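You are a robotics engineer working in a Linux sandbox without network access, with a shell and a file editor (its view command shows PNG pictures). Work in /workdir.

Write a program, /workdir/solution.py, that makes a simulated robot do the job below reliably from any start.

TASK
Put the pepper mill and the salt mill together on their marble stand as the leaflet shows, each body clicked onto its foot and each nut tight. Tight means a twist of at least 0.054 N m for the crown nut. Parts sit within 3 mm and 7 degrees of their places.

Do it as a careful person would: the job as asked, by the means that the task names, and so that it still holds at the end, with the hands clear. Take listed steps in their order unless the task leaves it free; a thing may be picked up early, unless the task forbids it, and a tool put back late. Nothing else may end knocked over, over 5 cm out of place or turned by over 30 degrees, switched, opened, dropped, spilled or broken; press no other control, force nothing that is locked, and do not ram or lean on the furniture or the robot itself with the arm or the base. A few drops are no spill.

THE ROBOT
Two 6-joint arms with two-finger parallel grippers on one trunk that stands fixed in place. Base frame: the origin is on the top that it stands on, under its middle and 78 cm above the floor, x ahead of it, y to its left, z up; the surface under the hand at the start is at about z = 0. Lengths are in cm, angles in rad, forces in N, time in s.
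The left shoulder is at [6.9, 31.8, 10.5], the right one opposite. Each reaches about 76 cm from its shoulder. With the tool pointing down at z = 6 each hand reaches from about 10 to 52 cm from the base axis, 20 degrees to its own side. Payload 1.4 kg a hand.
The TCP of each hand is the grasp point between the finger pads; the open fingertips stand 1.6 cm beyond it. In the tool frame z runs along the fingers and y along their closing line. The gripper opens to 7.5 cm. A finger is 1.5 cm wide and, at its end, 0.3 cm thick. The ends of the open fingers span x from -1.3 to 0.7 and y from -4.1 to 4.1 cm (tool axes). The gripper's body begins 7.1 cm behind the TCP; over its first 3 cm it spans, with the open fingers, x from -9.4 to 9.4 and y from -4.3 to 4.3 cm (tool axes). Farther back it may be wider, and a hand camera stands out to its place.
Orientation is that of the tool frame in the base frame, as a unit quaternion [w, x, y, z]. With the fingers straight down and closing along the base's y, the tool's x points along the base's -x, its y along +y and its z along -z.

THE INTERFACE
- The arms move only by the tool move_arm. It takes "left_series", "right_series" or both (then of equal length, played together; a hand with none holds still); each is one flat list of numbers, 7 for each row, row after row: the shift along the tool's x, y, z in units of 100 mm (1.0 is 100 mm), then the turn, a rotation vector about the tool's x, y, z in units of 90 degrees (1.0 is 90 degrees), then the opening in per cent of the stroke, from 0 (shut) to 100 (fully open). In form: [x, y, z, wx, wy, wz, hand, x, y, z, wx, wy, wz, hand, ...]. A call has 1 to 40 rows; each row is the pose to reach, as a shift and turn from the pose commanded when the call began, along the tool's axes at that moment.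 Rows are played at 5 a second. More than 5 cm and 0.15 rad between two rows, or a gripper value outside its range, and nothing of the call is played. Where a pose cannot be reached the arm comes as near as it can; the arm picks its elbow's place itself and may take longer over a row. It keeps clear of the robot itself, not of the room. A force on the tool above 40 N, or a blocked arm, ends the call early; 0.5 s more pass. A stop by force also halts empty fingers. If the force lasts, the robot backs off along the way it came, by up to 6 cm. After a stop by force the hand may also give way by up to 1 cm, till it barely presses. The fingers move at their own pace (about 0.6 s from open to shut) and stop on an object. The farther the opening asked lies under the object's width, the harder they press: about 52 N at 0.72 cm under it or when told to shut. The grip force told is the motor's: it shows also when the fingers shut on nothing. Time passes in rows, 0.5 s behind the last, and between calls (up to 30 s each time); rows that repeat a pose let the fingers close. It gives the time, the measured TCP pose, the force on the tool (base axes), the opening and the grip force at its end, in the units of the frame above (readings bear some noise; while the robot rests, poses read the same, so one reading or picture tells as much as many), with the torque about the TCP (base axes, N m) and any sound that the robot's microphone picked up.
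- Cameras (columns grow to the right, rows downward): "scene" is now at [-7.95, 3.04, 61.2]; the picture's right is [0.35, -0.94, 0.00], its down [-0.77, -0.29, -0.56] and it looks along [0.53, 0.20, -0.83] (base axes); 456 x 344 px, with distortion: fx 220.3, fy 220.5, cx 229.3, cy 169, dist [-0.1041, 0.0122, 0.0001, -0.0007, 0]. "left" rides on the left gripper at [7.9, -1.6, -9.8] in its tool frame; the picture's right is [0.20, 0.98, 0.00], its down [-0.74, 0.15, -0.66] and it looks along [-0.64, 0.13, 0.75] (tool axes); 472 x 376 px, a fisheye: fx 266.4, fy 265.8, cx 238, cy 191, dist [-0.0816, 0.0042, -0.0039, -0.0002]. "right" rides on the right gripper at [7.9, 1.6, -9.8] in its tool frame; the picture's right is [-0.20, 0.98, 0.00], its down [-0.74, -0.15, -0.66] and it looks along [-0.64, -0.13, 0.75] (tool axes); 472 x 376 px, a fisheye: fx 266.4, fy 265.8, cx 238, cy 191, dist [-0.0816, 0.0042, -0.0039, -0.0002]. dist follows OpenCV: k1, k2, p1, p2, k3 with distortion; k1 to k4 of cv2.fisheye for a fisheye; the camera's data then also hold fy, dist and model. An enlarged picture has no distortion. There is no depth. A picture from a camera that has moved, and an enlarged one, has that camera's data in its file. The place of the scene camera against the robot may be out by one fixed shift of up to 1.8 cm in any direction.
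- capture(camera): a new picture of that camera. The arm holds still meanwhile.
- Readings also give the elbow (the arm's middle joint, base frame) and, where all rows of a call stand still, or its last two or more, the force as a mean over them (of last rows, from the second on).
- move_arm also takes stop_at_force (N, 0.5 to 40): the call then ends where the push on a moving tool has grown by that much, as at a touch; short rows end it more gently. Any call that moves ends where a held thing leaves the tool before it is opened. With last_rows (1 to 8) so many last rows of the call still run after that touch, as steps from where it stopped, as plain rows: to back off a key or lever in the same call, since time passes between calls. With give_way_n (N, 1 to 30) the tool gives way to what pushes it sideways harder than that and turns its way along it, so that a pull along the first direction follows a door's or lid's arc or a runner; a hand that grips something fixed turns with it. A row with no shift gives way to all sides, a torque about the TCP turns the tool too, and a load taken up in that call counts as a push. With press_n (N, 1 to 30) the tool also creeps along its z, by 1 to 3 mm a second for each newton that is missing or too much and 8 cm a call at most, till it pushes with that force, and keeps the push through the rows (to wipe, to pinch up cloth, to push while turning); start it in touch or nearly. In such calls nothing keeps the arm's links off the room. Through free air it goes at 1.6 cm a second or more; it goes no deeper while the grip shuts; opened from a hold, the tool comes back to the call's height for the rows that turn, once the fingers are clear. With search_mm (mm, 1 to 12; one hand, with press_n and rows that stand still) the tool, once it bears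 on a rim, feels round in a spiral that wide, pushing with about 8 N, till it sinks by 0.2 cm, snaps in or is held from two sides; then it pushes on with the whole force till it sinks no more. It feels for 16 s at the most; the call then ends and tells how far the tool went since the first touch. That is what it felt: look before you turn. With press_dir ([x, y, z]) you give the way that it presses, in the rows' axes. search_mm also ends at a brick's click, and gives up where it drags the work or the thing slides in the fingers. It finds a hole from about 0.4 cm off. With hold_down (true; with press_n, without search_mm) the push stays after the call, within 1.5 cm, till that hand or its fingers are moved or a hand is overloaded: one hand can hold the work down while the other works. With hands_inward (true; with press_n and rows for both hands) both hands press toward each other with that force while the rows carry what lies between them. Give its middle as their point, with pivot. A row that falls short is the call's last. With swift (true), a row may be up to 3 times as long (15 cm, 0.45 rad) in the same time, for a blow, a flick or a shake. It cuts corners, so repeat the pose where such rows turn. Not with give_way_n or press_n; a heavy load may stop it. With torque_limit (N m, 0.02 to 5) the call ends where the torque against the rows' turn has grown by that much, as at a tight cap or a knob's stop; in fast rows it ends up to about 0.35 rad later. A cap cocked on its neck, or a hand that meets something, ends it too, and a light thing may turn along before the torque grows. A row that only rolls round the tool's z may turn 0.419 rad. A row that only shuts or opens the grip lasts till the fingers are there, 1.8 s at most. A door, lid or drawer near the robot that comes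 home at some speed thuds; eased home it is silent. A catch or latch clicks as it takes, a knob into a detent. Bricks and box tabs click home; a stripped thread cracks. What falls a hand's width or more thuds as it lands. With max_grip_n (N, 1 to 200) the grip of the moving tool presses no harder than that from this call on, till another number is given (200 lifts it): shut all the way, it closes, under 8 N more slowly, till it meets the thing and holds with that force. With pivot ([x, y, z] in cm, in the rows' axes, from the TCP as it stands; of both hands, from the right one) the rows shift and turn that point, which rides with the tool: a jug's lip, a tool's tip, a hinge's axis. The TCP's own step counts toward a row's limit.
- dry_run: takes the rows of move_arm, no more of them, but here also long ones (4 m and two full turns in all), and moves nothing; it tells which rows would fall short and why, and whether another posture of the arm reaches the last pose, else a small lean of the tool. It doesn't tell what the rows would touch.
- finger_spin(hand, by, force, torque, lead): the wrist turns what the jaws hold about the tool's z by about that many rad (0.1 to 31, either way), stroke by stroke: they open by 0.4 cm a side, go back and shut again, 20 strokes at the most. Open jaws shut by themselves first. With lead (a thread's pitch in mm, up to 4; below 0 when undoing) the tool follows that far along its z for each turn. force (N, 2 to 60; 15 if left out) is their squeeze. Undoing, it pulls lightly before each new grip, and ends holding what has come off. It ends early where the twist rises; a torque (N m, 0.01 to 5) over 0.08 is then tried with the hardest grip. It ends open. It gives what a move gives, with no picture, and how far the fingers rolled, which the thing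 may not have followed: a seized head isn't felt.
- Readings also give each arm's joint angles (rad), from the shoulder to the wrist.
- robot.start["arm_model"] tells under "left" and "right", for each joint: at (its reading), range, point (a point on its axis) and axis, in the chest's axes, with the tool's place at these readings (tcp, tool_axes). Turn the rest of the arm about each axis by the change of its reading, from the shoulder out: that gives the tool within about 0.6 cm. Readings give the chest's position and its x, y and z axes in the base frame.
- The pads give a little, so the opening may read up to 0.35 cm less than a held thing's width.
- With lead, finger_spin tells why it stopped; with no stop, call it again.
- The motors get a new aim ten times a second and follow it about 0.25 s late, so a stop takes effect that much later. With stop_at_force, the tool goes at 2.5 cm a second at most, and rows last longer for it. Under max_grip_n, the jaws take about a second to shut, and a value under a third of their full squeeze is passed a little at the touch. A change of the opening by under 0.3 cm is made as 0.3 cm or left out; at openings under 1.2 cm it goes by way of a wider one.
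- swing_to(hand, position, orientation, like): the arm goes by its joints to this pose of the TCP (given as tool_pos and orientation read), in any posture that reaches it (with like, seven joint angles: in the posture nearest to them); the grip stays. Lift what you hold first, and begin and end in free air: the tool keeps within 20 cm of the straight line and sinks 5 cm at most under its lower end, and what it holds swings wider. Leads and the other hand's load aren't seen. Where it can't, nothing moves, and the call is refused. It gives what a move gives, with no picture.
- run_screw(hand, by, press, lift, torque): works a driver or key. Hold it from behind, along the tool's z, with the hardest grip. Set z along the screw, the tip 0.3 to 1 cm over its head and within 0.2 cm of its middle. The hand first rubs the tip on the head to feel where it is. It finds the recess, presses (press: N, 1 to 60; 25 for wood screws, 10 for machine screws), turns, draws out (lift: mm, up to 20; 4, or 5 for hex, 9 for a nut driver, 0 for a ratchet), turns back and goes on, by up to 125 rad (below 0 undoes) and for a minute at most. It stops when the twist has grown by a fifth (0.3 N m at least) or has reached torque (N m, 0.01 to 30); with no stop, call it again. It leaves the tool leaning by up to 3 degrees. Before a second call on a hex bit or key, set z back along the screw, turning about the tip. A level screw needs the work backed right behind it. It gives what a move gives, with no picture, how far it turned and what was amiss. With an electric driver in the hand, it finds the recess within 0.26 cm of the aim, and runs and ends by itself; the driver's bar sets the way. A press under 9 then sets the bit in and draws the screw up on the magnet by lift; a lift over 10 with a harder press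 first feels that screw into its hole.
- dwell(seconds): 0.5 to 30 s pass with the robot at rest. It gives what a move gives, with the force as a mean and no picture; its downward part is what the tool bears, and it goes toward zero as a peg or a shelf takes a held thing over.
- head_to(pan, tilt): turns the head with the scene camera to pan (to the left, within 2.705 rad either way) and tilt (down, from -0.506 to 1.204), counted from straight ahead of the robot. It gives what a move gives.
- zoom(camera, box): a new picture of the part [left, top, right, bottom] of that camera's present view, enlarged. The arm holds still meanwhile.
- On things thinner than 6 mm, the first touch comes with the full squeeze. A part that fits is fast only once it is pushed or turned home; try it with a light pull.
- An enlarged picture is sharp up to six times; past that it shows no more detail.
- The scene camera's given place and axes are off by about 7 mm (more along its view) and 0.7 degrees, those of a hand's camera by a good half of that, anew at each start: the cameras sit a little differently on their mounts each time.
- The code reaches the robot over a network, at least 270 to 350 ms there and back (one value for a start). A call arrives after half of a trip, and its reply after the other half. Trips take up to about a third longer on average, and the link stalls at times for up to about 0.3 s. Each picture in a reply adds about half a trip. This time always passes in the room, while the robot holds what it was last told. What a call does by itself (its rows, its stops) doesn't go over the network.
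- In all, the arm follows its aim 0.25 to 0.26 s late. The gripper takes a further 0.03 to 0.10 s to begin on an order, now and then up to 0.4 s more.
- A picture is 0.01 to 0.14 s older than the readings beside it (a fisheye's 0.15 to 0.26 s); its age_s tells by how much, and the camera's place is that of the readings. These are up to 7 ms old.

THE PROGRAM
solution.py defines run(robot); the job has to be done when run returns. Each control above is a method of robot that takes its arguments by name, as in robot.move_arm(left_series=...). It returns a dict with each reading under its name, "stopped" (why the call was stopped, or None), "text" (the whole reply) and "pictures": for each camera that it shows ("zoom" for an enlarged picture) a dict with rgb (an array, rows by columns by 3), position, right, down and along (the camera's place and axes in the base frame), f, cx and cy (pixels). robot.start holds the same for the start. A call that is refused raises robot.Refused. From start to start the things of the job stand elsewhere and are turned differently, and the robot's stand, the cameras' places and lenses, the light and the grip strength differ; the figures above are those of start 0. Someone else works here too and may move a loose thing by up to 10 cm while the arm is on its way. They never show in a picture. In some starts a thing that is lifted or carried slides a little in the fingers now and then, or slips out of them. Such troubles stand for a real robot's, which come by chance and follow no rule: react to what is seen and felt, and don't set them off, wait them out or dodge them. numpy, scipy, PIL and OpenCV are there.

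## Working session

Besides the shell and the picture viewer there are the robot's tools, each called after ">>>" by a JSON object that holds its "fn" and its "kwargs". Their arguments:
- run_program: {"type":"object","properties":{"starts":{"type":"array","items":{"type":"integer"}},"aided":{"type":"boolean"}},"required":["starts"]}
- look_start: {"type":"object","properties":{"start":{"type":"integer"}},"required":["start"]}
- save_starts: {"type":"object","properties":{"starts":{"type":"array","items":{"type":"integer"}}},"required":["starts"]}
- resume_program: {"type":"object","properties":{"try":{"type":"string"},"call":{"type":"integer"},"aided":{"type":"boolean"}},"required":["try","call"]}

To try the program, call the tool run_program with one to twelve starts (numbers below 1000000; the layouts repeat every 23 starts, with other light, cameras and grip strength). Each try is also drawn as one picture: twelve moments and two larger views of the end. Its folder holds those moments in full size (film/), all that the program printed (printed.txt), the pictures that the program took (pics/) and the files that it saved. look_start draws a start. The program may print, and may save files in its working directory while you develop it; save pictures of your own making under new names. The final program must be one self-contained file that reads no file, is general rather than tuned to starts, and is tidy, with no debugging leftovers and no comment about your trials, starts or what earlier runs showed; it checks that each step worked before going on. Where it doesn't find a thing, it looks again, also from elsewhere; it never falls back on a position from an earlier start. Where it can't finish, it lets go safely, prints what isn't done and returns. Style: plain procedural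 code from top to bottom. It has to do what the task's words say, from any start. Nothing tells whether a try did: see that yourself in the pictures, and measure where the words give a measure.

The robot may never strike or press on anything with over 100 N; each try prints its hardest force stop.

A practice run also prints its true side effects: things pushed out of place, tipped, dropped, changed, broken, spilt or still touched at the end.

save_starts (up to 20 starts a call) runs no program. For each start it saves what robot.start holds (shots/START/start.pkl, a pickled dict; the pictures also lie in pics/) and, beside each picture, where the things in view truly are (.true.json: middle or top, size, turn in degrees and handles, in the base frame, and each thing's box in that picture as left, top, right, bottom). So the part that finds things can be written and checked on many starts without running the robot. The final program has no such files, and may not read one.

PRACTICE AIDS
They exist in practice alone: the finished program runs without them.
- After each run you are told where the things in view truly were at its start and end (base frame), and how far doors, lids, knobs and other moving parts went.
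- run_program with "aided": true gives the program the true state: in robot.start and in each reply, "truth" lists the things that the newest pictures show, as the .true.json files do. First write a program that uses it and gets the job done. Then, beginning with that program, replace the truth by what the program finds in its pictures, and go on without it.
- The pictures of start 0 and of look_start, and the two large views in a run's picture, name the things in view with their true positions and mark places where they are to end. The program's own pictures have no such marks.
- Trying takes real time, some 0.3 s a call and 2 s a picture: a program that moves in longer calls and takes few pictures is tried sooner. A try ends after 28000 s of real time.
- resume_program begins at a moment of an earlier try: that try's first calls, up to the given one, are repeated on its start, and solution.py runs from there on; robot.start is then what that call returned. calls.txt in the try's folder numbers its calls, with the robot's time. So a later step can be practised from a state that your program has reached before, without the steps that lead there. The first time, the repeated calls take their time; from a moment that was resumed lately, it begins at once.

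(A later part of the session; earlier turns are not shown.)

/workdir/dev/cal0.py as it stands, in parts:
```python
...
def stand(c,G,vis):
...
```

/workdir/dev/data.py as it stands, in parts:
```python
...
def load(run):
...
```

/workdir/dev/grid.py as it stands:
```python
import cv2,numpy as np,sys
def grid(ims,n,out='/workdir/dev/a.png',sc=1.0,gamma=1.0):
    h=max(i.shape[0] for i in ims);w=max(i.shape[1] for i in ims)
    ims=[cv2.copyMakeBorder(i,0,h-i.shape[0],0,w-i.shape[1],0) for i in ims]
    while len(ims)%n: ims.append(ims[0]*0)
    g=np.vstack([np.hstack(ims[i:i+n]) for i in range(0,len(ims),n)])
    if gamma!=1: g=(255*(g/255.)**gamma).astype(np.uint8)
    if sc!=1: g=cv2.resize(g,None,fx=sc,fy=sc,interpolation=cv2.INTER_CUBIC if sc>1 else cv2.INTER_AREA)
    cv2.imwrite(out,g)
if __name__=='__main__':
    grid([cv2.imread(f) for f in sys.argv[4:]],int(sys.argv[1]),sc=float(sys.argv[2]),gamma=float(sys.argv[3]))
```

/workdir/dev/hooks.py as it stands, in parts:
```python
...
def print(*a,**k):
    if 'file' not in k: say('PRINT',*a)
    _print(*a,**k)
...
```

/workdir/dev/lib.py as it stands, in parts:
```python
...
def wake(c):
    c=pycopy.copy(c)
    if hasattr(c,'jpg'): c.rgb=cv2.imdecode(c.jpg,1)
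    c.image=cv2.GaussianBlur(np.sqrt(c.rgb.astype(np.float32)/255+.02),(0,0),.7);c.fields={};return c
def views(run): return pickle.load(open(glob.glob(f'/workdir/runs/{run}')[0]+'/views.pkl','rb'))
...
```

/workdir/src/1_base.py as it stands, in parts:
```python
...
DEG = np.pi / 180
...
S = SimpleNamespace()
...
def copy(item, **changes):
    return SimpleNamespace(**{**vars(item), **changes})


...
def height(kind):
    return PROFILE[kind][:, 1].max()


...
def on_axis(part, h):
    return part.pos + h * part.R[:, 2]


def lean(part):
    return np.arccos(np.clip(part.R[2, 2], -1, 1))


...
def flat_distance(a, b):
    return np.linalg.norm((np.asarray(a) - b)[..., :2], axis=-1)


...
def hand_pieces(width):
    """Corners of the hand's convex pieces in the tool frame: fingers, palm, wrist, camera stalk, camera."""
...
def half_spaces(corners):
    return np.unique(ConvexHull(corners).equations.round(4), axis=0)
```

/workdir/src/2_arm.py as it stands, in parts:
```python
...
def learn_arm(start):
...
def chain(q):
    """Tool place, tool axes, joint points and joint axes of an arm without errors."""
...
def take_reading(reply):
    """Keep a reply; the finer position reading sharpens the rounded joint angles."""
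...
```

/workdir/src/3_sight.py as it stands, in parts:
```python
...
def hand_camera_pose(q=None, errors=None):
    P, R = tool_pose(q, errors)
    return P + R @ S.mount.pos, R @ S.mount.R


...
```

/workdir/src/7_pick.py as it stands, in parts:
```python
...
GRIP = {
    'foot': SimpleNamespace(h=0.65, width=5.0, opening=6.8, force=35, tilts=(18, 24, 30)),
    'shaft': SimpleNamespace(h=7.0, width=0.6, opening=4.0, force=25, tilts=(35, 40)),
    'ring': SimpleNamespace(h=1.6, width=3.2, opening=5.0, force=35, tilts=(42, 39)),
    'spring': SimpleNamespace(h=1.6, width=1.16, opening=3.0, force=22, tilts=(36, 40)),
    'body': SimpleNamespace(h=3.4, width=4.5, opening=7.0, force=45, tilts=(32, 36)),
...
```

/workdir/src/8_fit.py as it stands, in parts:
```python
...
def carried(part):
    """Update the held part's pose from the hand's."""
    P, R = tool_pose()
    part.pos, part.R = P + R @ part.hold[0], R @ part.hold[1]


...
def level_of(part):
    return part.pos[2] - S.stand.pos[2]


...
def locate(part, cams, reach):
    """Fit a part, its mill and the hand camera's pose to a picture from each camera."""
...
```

```bash
cd /workdir/dev; export OMP_NUM_THREADS=1; python3 - <<'E'
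from lib import *
import os
for d in sorted(glob.glob('/workdir/runs/022_start*')):
    log=pickle.load(open(d+'/log.pkl','rb'));learn_arm(log[0][2]);best=[]
    for i,(n,k,r) in enumerate(log):
        if n!='move_arm' or isinstance(r,str): continue
        take_reading(r);P,R,pts,ax=chain(S.q)
        c=np.vstack(hand_pieces(5)[4:])@R.T+P;dd=flat_distance(c,pts[0]);j=dd.argmin()
        bad=[l for l in r['text'].split('\n') if 'reach' in l or 'short' in l]
        if bad: 
            if len(best)<4: print(os.path.basename(d),i,P,S.q,'nearest',c[j],round(dd[j],1),bad[0][:150])
            best.append(1)
    
print(S.arm.points,S.arm.limits)
E
```

```text
022_start2 188 [24.01 31.02 13.25] [-0.01 -0.79  2.35  0.96  1.62 -0.  ] nearest [ 8.63 30.26 17.21] 2.7 left hand out of reach, approached as far as the arm can: row 7 (row 7: the arm would meet the robot's body; short by 1.2 cm and 0.035 rad)
022_start2 190 [22.84 31.1  12.72] [ 0.01 -0.78  2.34  1.02  1.66  0.02] nearest [ 7.76 30.02 17.65] 1.8 left hand out of reach, approached as far as the arm can: row 9 (row 9: the arm would meet the robot's body; short by 0.5 cm and 0.035 rad)
022_start2 192 [22.58 31.44 12.88] [-0.01 -0.77  2.33  1.04  1.64 -0.01] nearest [ 7.6  30.44 18.12] 1.7 left hand out of reach, approached as far as the arm can: row 6 (row 6: the arm would meet the robot's body; short by 0.5 cm and 0.0 rad)
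022_start2 198 [24.7  31.26 19.82] [-0.08 -0.24  1.73  1.51  1.51 -0.19] nearest [12.52 29.98 30.4 ] 6.5 left hand out of reach, approached as far as the arm can: row 2 (row 2: joint 4 at its end (1 is at the shoulder); short by 2.0 cm and 0.122 rad)
022_start8 439 [22.55 38.32  6.18] [-0.52 -0.55  2.48  0.84  1.39 -0.49] nearest [ 8.3  35.2  13.17] 5.7 left hand out of reach, approached as far as the arm can: row 6 (row 6: the arm would meet the robot's body; short by 0.3 cm and 0.0 rad)
[[ 6.   30.    6.42]
 [ 7.03 31.71 10.51]
 [ 7.54 32.57 36.89]
 [20.51 54.19 36.17]
 [22.57 57.64 28.81]
 [20.54 54.29 25.24]] [[-2.58  3.02]
 [-1.54  2.06]
 [ 0.03  3.05]
 [-1.54  1.54]
 [ 0.03  3.11]
 [-2.06  2.06]]
```

```bash
cd /workdir; ls runs/022_start2 runs/022_start2/film | head -50
```

```text
runs/022_start2:
calls.txt
ck_0023_pfoot.pkl
ck_0077_sfoot.pkl
ck_0100_pshaft.pkl
ck_0128_sshaft.pkl
ck_0155_pring.pkl
ck_0187_sring.pkl
film
film.png
log.pkl
pics
printed.txt
solution.py
trace.txt
views.pkl

runs/022_start2/film:
00_0s.png
01_18s.png
02_41s.png
03_60s.png
04_116s.png
05_144s.png
06_197s.png
07_238s.png
08_283s.png
09_332s.png
10_394s.png
11_443s.png
```

```bash
cd /workdir/dev; export OMP_NUM_THREADS=1; python3 - <<'E'
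from lib import *
import os
ok=[]
for d in sorted(glob.glob('/workdir/runs/022_start*')):
    log=pickle.load(open(d+'/log.pkl','rb'));learn_arm(log[0][2]);best=[]
    pcs=[half_spaces(p) for p in hand_pieces(5)[4:]]
    for i,(n,k,r) in enumerate(log):
        if n!='move_arm' or isinstance(r,str): continue
        take_reading(r);P,R,pts,ax=chain(S.q)
        def gap(X): return np.array([(((X-P)@R)@pl[:,:3].T+pl[:,3]).max(1).min() for pl in pcs])
        cam=P+R@[8.7,-1.5,-10.4]
        up=np.linspace(pts[1],pts[2],27);col=np.linspace(np.r_[pts[0][:2],0],np.r_[pts[0][:2],10.5],11)
        g=(gap(up),gap(col),np.linalg.norm(up-cam,axis=1).min().round(1),np.linalg.norm(up-cam,axis=1).argmin(),np.linalg.norm(col-cam,axis=1).min().round(1))
        if "robot's body" in r['text']: print(os.path.basename(d),i,S.q,g,cam)
        else: ok.append((min(g[2],g[4]),os.path.basename(d),i,g,cam))
for o in sorted(ok,key=lambda o:o[0])[:14]: print(o)
E
```

```text
022_start2 188 [-0.01 -0.79  2.35  0.96  1.62 -0.  ] (array([13.53, 15.93,  6.63,  4.43]), array([15.16, 17.56,  8.26,  6.06]), np.float64(6.5), np.int64(2), np.float64(7.9)) [10.95 28.87 16.56]
022_start2 190 [ 0.01 -0.78  2.34  1.02  1.66  0.02] (array([12.69, 15.09,  5.79,  3.59]), array([14.38, 16.78,  7.48,  5.28]), np.float64(6.1), np.int64(3), np.float64(7.6)) [10.05 28.69 16.83]
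022_start2 192 [-0.01 -0.77  2.33  1.04  1.64 -0.01] (array([12.67, 15.07,  5.77,  3.57]), array([14.39, 16.79,  7.49,  5.29]), np.float64(6.1), np.int64(4), np.float64(7.8)) [ 9.87 29.09 17.25]
022_start8 439 [-0.52 -0.55  2.48  0.84  1.39 -0.49] (array([10.64, 13.04,  5.09,  4.27]), array([12.22, 14.62,  6.05,  5.26]), np.float64(6.5), np.int64(0), np.float64(8.2)) [10.4  36.72 12.16]
(np.float64(6.1), '022_start2', 196, (array([12.58, 14.98,  5.68,  3.48]), array([14.31, 16.71,  7.41,  5.21]), np.float64(6.1), np.int64(4), np.float64(7.9)), array([ 9.78, 29.1 , 17.33]))
(np.float64(6.3), '022_start2', 194, (array([12.94, 15.34,  6.04,  3.84]), array([14.64, 17.04,  7.74,  5.54]), np.float64(6.3), np.int64(3), np.float64(7.9)), array([10.18, 28.97, 17.15]))
(np.float64(6.5), '022_start8', 441, (array([10.7 , 13.1 ,  5.06,  4.24]), array([12.3 , 14.7 ,  5.99,  5.2 ]), np.float64(6.5), np.int64(0), np.float64(8.2)), array([10.4 , 36.67, 12.29]))
(np.float64(6.5), '022_start8', 443, (array([10.8 , 13.2 ,  5.02,  4.2 ]), array([12.42, 14.82,  5.93,  5.15]), np.float64(6.5), np.int64(0), np.float64(8.2)), array([10.6 , 36.61, 12.16]))
(np.float64(6.6), '022_start11', 98, (array([13.19, 15.59,  6.29,  4.09]), array([14.91, 17.31,  8.01,  5.81]), np.float64(6.6), np.int64(0), np.float64(8.6)), array([12.91, 24.96, 10.59]))
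(np.float64(6.6), '022_start8', 442, (array([10.78, 13.18,  5.05,  4.23]), array([12.38, 14.78,  5.97,  5.19]), np.float64(6.6), np.int64(0), np.float64(8.2)), array([10.51, 36.65, 12.26]))
(np.float64(6.6), '022_start8', 444, (array([10.82, 13.22,  5.04,  4.22]), array([12.43, 14.83,  5.96,  5.18]), np.float64(6.6), np.int64(0), np.float64(8.3)), array([10.64, 36.61, 12.19]))
(np.float64(6.7), '022_start11', 100, (array([13.29, 15.69,  6.39,  4.19]), array([14.98, 17.38,  8.08,  5.88]), np.float64(6.7), np.int64(0), np.float64(8.7)), array([13.03, 24.91, 10.7 ]))
(np.float64(6.7), '022_start11', 101, (array([13.29, 15.69,  6.39,  4.19]), array([14.98, 17.38,  8.08,  5.88]), np.float64(6.7), np.int64(0), np.float64(8.7)), array([13.04, 24.92, 10.69]))
(np.float64(7.1), '022_start11', 96, (array([14.55, 16.95,  7.65,  5.45]), array([16.25, 18.65,  9.35,  7.15]), np.float64(7.1), np.int64(0), np.float64(9.0)), array([13.  , 25.14, 13.23]))
(np.float64(7.1), '022_start3', 198, (array([11.46, 13.86,  5.1 ,  4.06]), array([12.94, 15.34,  6.04,  4.73]), np.float64(7.1), np.int64(0), np.float64(8.9)), array([12.42, 23.85, 11.09]))
(np.float64(7.4), '022_start8', 437, (array([11.58, 13.98,  5.21,  4.41]), array([13.16, 15.56,  6.26,  5.39]), np.float64(7.4), np.int64(0), np.float64(9.0)), array([10.34, 36.89, 14.27]))
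(np.float64(7.7), '022_start11', 102, (array([15.13, 17.53,  8.23,  6.03]), array([16.81, 19.21,  9.91,  7.71]), np.float64(7.7), np.int64(0), np.float64(9.4)), array([13.01, 24.95, 14.22]))
(np.float64(7.7), '022_start8', 233, (array([13.29, 15.34,  6.64,  4.44]), array([15.2, 17.6,  8.3,  6.1]), np.float64(7.7), np.int64(0), np.float64(9.7)), array([15.38, 32.33, 10.12]))
```

```bash
cd /workdir/dev; export OMP_NUM_THREADS=1; cat > ev_watch.py <<'E'
"""ev_watch.py BATCH old|new [kinds] : errors of watch against the truth"""
import lib,os,collections,time
from lib import *
from multiprocessing import Pool
mode=sys.argv[2];kinds=sys.argv[3].split(',') if len(sys.argv)>3 else list(GRIP)
def one(d):
    run=os.path.basename(d);out=[];log=pickle.load(open(d+'/log.pkl','rb'))
    ts=np.r_[[t for l in log[:90] for t in l[2].get('truth',[]) if t['name']=='marble mill stand'][0]['centre'][:2],5.6];del log
    count=collections.Counter()
    for v in views(run):
        if v.fn!='watch' or v.key[1] not in kinds: continue
        count[v.key]+=1
        if count[v.key]>int(os.environ.get('MAXN',14)): continue
        vars(S).update(pickle.loads(v.post if mode=='old' else v.pre));p=S.parts[v.key]
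        if mode!='old':
            if p is S.held: carried(p)
            cams=[wake(c) for c in v.cams];cams[0].pos,cams[0].R=hand_camera_pose();cams[1].pos,cams[1].R=S.lens['scene'].pos.copy(),S.lens['scene'].R.copy()
            locate(p,cams,v.reach)
        c=(on_axis(p,height(p.kind)/2)-S.stand.pos)@S.stand.R+ts
        tt=[t for t in v.truth if p.kind in t['name'] and 'size' in t and 'holder' not in t['name']]
        if not tt: continue
        t=min(tt,key=lambda t:np.linalg.norm(c-t['centre']))
        out.append((p.kind,run[9:],v.n,c-t['centre'],lean(p)/DEG,t['tilt'],p.support,p.score,p is S.held,level_of(p)))
    return out
runs=[d for d in sorted(glob.glob(f'/workdir/runs/{sys.argv[1]}_start*')) if not d.endswith(('022_start15','022_start12'))]
t0=time.time()
with Pool(2) as P: R=sum(P.map(one,runs,1),[])
for k in kinds:
    r=[x for x in R if x[0]==k]
    if not r: continue
    bad=[x for x in r if np.linalg.norm(x[3])>.3 or abs(x[4]-x[5])>4.5];good=[x for x in r if not any(x is b for b in bad)]
    E=np.array([x[3] for x in good])
    print(k,len(r),'bad',len(bad),'mean',E.mean(0),'std',E.std(0),'support',np.percentile([x[6] for x in good],[0,5,25,50]),'score',np.percentile([x[7] for x in good],[0,5,25,50]))
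    for x in bad[:int(os.environ.get('SHOW',12))]: print('    ',x[1],x[2],x[3],'lean',round(x[4]),x[5],'s',round(x[6],2),round(x[7],2),'held' if x[8] else '',round(x[9],1))
print(round(time.time()-t0))
E
python3 ev_watch.py 022 old
```

```text
foot 109 bad 0 mean [-0.06 -0.03  0.05] std [0.05 0.04 0.06] support [0.69 0.71 0.77 0.8 ] score [0.36 0.38 0.41 0.43]
shaft 127 bad 16 mean [-0.03 -0.    0.05] std [0.06 0.04 0.04] support [0.88 0.89 0.91 0.93] score [0.45 0.48 0.51 0.56]
     21 102 [ 0.07 -0.02  1.22] lean 4 4 s 0.55 0.33 held 3.1
     21 105 [-0.03 -0.07  1.19] lean 5 6 s 0.53 0.31 held 2.5
     21 110 [-0.04 -0.08  1.3 ] lean 5 4 s 0.51 0.32 held 2.6
     21 115 [-0.02 -0.01  1.22] lean 4 4 s 0.53 0.31 held 2.5
     21 120 [0.03 0.08 0.97] lean 6 7 s 0.56 0.31 held 2.3
     21 141 [0.37 0.08 0.12] lean 4 9 s 0.77 0.47 held 1.4
     21 146 [-0.19  0.1   0.23] lean 1 16 s 0.55 0.21 held 1.3
     21 150 [-0.17  0.08  0.24] lean 2 16 s 0.59 0.22 held 1.4
     21 155 [0.09 0.1  0.22] lean 1 19 s 0.54 0.22 held 0.9
     21 159 [0.12 0.05 0.38] lean 2 19 s 0.56 0.22 held 1.1
     4 186 [ 0.17 -0.27 -0.25] lean 5 7 s 0.6 0.27 held 1.0
     4 189 [ 0.18 -0.25 -0.75] lean 0 10 s 0.58 0.33 held 0.4
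ring 74 bad 0 mean [-0.01 -0.01 -0.  ] std [0.05 0.04 0.03] support [0.73 0.82 0.88 0.91] score [0.49 0.58 0.64 0.7 ]
spring 66 bad 0 mean [0.02 0.01 0.01] std [0.07 0.04 0.06] support [0.64 0.71 0.82 0.87] score [0.22 0.24 0.27 0.3 ]
body 63 bad 1 mean [ 0.01 -0.    0.  ] std [0.05 0.04 0.04] support [0.81 0.83 0.88 0.9 ] score [0.46 0.51 0.55 0.59]
     0 266 [ 0.05  0.07 -0.38] lean 3 2 s 0.84 0.51 held 14.3
head 68 bad 0 mean [-0.    0.01 -0.  ] std [0.06 0.04 0.05] support [0.79 0.84 0.87 0.92] score [0.47 0.53 0.57 0.62]
nut 85 bad 6 mean [-0.01  0.    0.03] std [0.05 0.06 0.05] support [0.65 0.7  0.86 0.91] score [0.19 0.24 0.47 0.52]
     11 483 [-0.3  -0.16 -0.13] lean 1 0 s 0.78 0.43 held 13.7
     11 486 [-0.55 -0.33 -0.49] lean 1 0 s 0.8 0.42 held 13.4
     13 535 [-0.3   0.57 -0.93] lean 1 1 s 0.66 0.41 held 14.1
     13 539 [-0.32  1.05 -0.93] lean 1 1 s 0.77 0.38 held 14.1
     13 543 [-0.36  1.22 -0.83] lean 2 1 s 0.77 0.4 held 14.3
     3 524 [-0.29 -0.08 -0.07] lean 3 1 s 0.81 0.43 held 13.7
1
```

```bash
cd /workdir; wc -l src/*.py; cat src/1_base.py src/2_arm.py
```

```text
  159 src/1_base.py
  190 src/2_arm.py
  342 src/3_sight.py
  176 src/4_survey.py
  176 src/5_parts.py
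  105 src/6_moves.py
  133 src/7_pick.py
  370 src/8_fit.py
 1651 total
"""Assemble the pepper mill and the salt mill on their marble stand with the left arm.

The arm is calibrated against the stand, every part is found by matching its outline in
the hand camera's pictures, and each one is steered onto its mill by sight.
Lengths are in cm, angles in rad.
"""
from types import SimpleNamespace

import cv2
import numpy as np
from scipy.spatial import ConvexHull
from scipy.spatial.transform import Rotation

UP = np.array([0.0, 0.0, 1.0])
DEG = np.pi / 180

# Sections of the turned parts as (radius, height), anticlockwise.
PROFILE = {
    'foot': [(.65, 0), (2.49, 0), (2.49, 1.3), (1.99, 1.3), (1.99, 1.77), (1.88, 1.9), (1.75, 1.9),
             (1.68, 1.8), (1.68, .4), (.65, .4)],
    'shaft': [(0, 1.2), (1.11, 1.2), (1.13, 1.48), (.7, 2.71), (.3, 2.71), (.3, 12.72),
              (.28, 12.72), (.28, 13.89), (.18, 14), (0, 14)],
    'ring': [(1.2, 0), (1.5, 0), (1.6, .09), (1.6, 2.51), (1.5, 2.6), (1.3, 2.6), (1.2, 2.49)],
    'spring': [(.49, 0), (.56, 0), (.59, .07), (.59, 2.73), (.56, 2.8), (.49, 2.8), (.46, 2.73), (.46, .07)],
    'body': [(2.05, 0), (2.51, 0), (2.51, 1), (2.47, 1.14), (2.5, 1.6), (2.46, 2.52), (2.19, 4), (2.08, 5.22),
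             (2.22, 6.28), (2.43, 7.43), (2.38, 7.9), (2.29, 8.2), (1.79, 8.2), (1.65, 1)],
    'head': [(.35, 0), (1.5, 0), (1.57, .48), (2.06, .59), (2.44, 1.08), (2.54, 1.67), (2.42, 2.27),
             (2.05, 2.83), (1.31, 3.22), (.35, 3.3)],
    'nut': [(0, 0), (.83, 0), (.83, 1.02), (.74, 1.33), (.39, 1.53), (0, 1.6)],
    'cone': [(0, 1.2), (1.11, 1.2), (1.13, 1.48), (.7, 2.71), (0, 2.71)],
    'holder': [(.6, 0), (1.5, 0), (1.5, 1.15), (1.42, 1.25), (.6, 1.25)],
    'rim': [(2.66, 0), (2.88, 0), (2.88, .4), (2.66, .4)],
}
PROFILE = {kind: np.array(points, float) for kind, points in PROFILE.items()}

# The stand's frame lies in the middle of its top, with the labels at -x and pepper at +y.
STAND_HALF = (4.59, 9.0)
STAND_THICK = 2.0
SEAT_Y = {'pepper': 4.8, 'salt': -4.8}
LABEL_X, LABEL_HALF = -3.77, (0.64, 2.66)
BLOCK_THICK = 3.6

# Sections of a finger in the tool frame: z, x from, x to, inner face, outer face.
FINGER = np.array([(1.6, .68, -.03, 0, .3), (.6, .78, -.81, -.05, .39), (-.6, .81, -1.84, -.02, .57),
                   (-2, .9, -3.14, .07, .92), (-4, 1.05, -4.9, .18, 1.64), (-6, 1.11, -7.65, .2, 2.45)])
FULL_OPENING = 7.5
TIP = np.array([0.33, 0, 1.6])

MILLS = ('pepper', 'salt')
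WOODEN = ('body', 'foot', 'head')

S = SimpleNamespace()


class Trouble(Exception):
    """A step could not be done."""


# ---------------------------------------------------------------- geometry

def unit(v):
    return v / (np.linalg.norm(v, axis=-1, keepdims=True) + 1e-12)


def rot(vector):
    return cv2.Rodrigues(np.asarray(vector, float))[0]


def rotvec(R):
    return Rotation.from_matrix(R).as_rotvec()


def squared_up(R):
    U, _, V = np.linalg.svd(R)
    return U @ V


def swing(a, b):
    """The smallest rotation that takes direction a to direction b."""
    axis = np.cross(a, b)
    return rot(unit(axis) * np.arctan2(np.linalg.norm(axis), a @ b))


def tool_axes(heading, tilt):
    """Fingers down, their tips leaning by tilt toward heading; the camera is behind them."""
    return rot(UP * heading) @ rot([0, -tilt, 0]) @ np.diag([-1.0, 1.0, -1.0])


def thing(kind, pos, R=None, **more):
    return SimpleNamespace(kind=kind, pos=np.array(pos, float), R=np.eye(3) if R is None else R, **more)


def copy(item, **changes):
    return SimpleNamespace(**{**vars(item), **changes})


def name(part):
    return f'the {part.mill} {part.kind}'


def height(kind):
    return PROFILE[kind][:, 1].max()


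def radius(kind):
    return PROFILE[kind][:, 0].max()


def on_axis(part, h):
    return part.pos + h * part.R[:, 2]


def lean(part):
    return np.arccos(np.clip(part.R[2, 2], -1, 1))


def yaw_of(item):
    return np.arctan2(item.R[1, 0], item.R[0, 0])


def flat_distance(a, b):
    return np.linalg.norm((np.asarray(a) - b)[..., :2], axis=-1)


def seat(mill):
    return S.stand.pos + SEAT_Y[mill] * S.stand.R[:, 1]


def board_z():
    return S.stand.pos[2] - STAND_THICK


def finger_corners(width, side, grown=0.0):
    """Corners of one finger's sections in the tool frame."""
    return np.array([[(x, side * (width / 2 + y), z + grown)
                      for x, y in ((x0 + grown, y0 - grown), (x0 + grown, y1 + grown),
                                   (x1 - grown, y1 + grown), (x1 - grown, y0 - grown))]
                     for z, x0, x1, y0, y1 in FINGER])


def box(xs, ys, zs):
    return np.array([(x, y, z) for x in xs for y in ys for z in zs], float)


def hand_pieces(width):
    """Corners of the hand's convex pieces in the tool frame: fingers, palm, wrist, camera stalk, camera."""
    pieces = []
    for side in (1, -1):
        corners = finger_corners(width, side, 0.04)
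        pieces += [corners[:3].reshape(-1, 3), corners[2:].reshape(-1, 3)]
    stalk = np.vstack([box([-1.5], (-1.9, -.6), (-13, -14.2)), box([8], (-2.1, -.9), (-10.3, -11.5))])
    return pieces + [box((-9.5, 1.1), (-4.6, 4.6), (-6.3, -10.5)), box((-7.5, -1.3), (-3.1, 3.1), (-10.5, -19)),
                     stalk, box((7.2, 10.2), (-3, 0), (-8.6, -12.2))]


def half_spaces(corners):
    return np.unique(ConvexHull(corners).equations.round(4), axis=0)


# ---------------------------------------------------------------- the arm

JOINTS = [0, 1, 3, 4, 5, 6]
# A joint stays put until its aim is this far away; the elbow also droops a little.
FRICTION = np.array([.0075, .015, .0195, .017, .014, .017])
DROOP = np.array([0, 0, .003, 0, 0, 0])
STIFFNESS = np.array([80, 80, 80, 10, 10, 10])
# Spread of the arm's unknown errors: joint zeros, sag per N m, tool shift and turn, base tilt.
ERROR_SPREAD = np.array([.008, .007, .009, .035, .035, .05, .0008, .0012, .0012, .004] + [.05] * 3 + [.008] * 3 + [.002, .004])
LINK_WEIGHT = np.array([14.4, 9.6, 4.6, 3.9, 6.9])


def learn_arm(start):
    model = start['arm_model']['left']
    chest_axes = np.array(start['chest axes'], float).T
    chest = np.array(start['chest position'], float)
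    S.arm = SimpleNamespace(
        points=np.array(model['point'])[JOINTS] @ chest_axes.T + chest,
        axes=unit(np.array(model['axis'])[JOINTS] @ chest_axes.T),
        at=np.array(model['at'])[JOINTS], limits=np.array(model['range'])[JOINTS],
        tcp=chest_axes @ model['tcp'] + chest, R=squared_up(chest_axes @ np.array(model['tool_axes']).T))
    S.errors = np.zeros(len(ERROR_SPREAD))
    S.drift = np.zeros(3)
    S.opening = FULL_OPENING
    take_reading(start)
    S.aim = S.q.copy()


def chain(q):
    """Tool place, tool axes, joint points and joint axes of an arm without errors."""
    R, shift, points, axes = np.eye(3), np.zeros(3), [], []
    for point, axis, turn in zip(S.arm.points, S.arm.axes, q - S.arm.at):
        points.append(R @ point + shift)
        axes.append(R @ axis)
        R = R @ rot(axis * turn)
        shift = points[-1] - R @ point
    return R @ S.arm.tcp + shift, R @ S.arm.R, np.array(points), np.array(axes)


def jacobian(q, point=None):
    P, _, points, axes = chain(q)
    return np.vstack([np.cross(axes, (P if point is None else point) - points).T, axes.T])


def tool_pose(q=None, errors=None):
    """Where the tool truly is at these joint readings. The drift is the error last seen near by."""
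    q = S.q if q is None else q
    errors = S.errors if errors is None else errors
    _, R, points, axes = chain(q)
    middles = np.vstack([(points[1:4] + points[2:5]) / 2, points[5], points[5] + 4 * R[:, 2]])
    bent = q + errors[:6]
    for j in range(1, 5):
        arm = LINK_WEIGHT[j - 1:] @ (middles[j - 1:] - points[j]) / 100
        bent[j] += errors[5 + j] * (axes[j, 1] * arm[0] - axes[j, 0] * arm[1])
    P, R = chain(bent)[:2]
    level, base = rot([errors[16], errors[17], 0]), S.arm.points[0]
    return level @ (P + R @ errors[10:13] - base) + base + S.drift, level @ R @ rot(errors[13:16])


def joints_for(P, R, near, pose_of=tool_pose):
    """Joint readings that put the tool at this pose, or None if there are none near by."""
    q = near.copy()
    for _ in range(25):
        p, r = pose_of(q)[:2]
        miss = np.r_[P - p, rotvec(R @ r.T)]
        if np.abs(miss * [1, 1, 1, 10, 10, 10]).max() < 0.003:
            return q
        step = np.linalg.lstsq(jacobian(q), miss, rcond=1e-5)[0]
        q = q + step * min(1, 0.5 / np.abs(step).max())
    return None


def joint_room(q):
    return -1.0 if q is None else min((q - S.arm.limits[:, 0]).min(), (S.arm.limits[:, 1] - q).min())


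def posture_for(P, R):
    """Joint readings for a pose, from the ordinary elbow-up posture."""
    out = P - 15 * R[:, 2] - S.arm.points[0]
    return joints_for(P, R, np.array([np.arctan2(out[1], out[0]) * S.arm.axes[0, 2], -0.1, 1.8, 1.0, 1.57, 0]))


def take_reading(reply):
    """Keep a reply; the finer position reading sharpens the rounded joint angles."""
    q = np.array(reply['left_joint angles'])[JOINTS]
    J = jacobian(q)[:3]
    miss = np.array(reply['left_tool_pos']) - chain(q)[0]
    S.q = q + J.T @ np.linalg.solve(J @ J.T + 100 * np.eye(3), miss)
    S.width, S.squeeze, S.force = reply['left_gripper_width'], reply['left_grip_force'], reply['left_wrist_force']


def reset_aim():
    """Tell the arm to stay where it is, so that its aim is known again."""
    P, R = chain(S.q)[:2]
    x, y, z, w = Rotation.from_matrix(R).as_quat()
    S.aim = S.q.copy()
    take_reading(S.robot.swing_to(hand='left', position=P.tolist(), orientation=[w, x, y, z]))


def play(aims, openings=None, **options):
    """Send joint aims as rows. Returns what the robot told meanwhile."""
    steps, told = [], ''
    for last, aim, opening in zip([S.aim] + aims, aims, openings or [S.opening] * len(aims)):
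        motion = jacobian(aim) @ (aim - last)
        count = int(max(np.linalg.norm(motion[:3]) / 4.7, np.linalg.norm(motion[3:]) / 0.142)) + 1
        steps += [(between, opening) for between in np.linspace(last, aim, count + 1)[1:]]
    for first in range(0, len(steps), 40):
        P0, R0 = chain(S.aim)[:2]
        rows = []
        for aim, opening in steps[first:first + 40]:
            P, R = chain(aim)[:2]
            rows += [*(R0.T @ (P - P0) / 10), *(rotvec(R0.T @ R) / (90 * DEG)),
                     np.clip(100 * opening / FULL_OPENING, 0, 100)]
        reply = S.robot.move_arm(left_series=[float(v) for v in rows], **options)
        S.aim, S.opening = aim.copy(), opening
        take_reading(reply)
        told += reply['text']
        if reply['stopped']:
            reset_aim()
            raise Trouble(f"the arm was stopped: {reply['stopped']}")
        if S.held and not gripped(S.held):
            raise Trouble(f'{name(S.held)} has slipped out of the fingers')
    return told


def aims_along(postures):
    """Aims that lead each joint by its friction, so that it follows these postures."""
    lead = np.clip((S.aim - S.q + DROOP) / FRICTION, -1, 1)
    aims, last = [], S.q
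    for q in postures:
        lead = np.clip(lead + (q - last) / 0.001, -1, 1)
        aims.append(np.clip(q + lead * FRICTION - DROOP, S.arm.limits[:, 0] + 1e-3, S.arm.limits[:, 1] - 1e-3))
        last = q
    return aims


def eased(shift, turn, step, turn_step=0.115):
    """Shares of a way, one for each row, that start and end gently."""
    count = int(np.ceil(1.5 * max(np.linalg.norm(shift) / step, np.linalg.norm(turn) / turn_step))) + 1
    u = np.arange(1, count + 1) / count
    return u * u * (3 - 2 * u)


def postures_along(q, poses, step, about=np.zeros(3), turn_step=0.115):
    """Postures from q through the poses, such that the point `about` (tool frame) moves in straight lines."""
    (P0, R0), postures = tool_pose(q), []
    for P1, R1 in poses:
        a, b, turn = P0 + R0 @ about, P1 + R1 @ about, rotvec(R1 @ R0.T)
        for u in eased(P1 - P0, turn, step, turn_step):
            R = rot(turn * u) @ R0
            q = joints_for(a + u * (b - a) - R @ about, R, q)
            if joint_room(q) < -0.03:
                raise Trouble('a pose is out of reach')
            postures.append(q)
        P0, R0 = P1, R1
    return postures


def postures_between(a, b):
    """Postures on the way that the joints take most simply, which curves round the arm's base."""
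    motion = jacobian((a + b) / 2) @ (b - a)
    return [a + u * (b - a) for u in eased(motion[:3], motion[3:], 3.5, 0.14)]


def reachable_posture(P, R):
    q = posture_for(P, R)
    if joint_room(q) < -0.03:
        raise Trouble('a pose is out of reach')
    return q


def move(*poses, step=3.0):
    play(aims_along(postures_along(S.q, poses, step)))


def glide(P, R):
    """Go from one pose high over the table to another."""
    play(aims_along(postures_between(S.q, reachable_posture(P, R))))


def set_jaws(opening, **options):
    """Open or shut the jaws with the joints resting in the middle of their friction."""
    rest = S.q - DROOP
    play([rest] * 3, [S.opening, opening, opening], **options)
    for _ in range(3):
        if abs(S.width - opening) < 0.3 or (S.width > opening and S.squeeze > 2):
            break
        play([rest] * 2)
```

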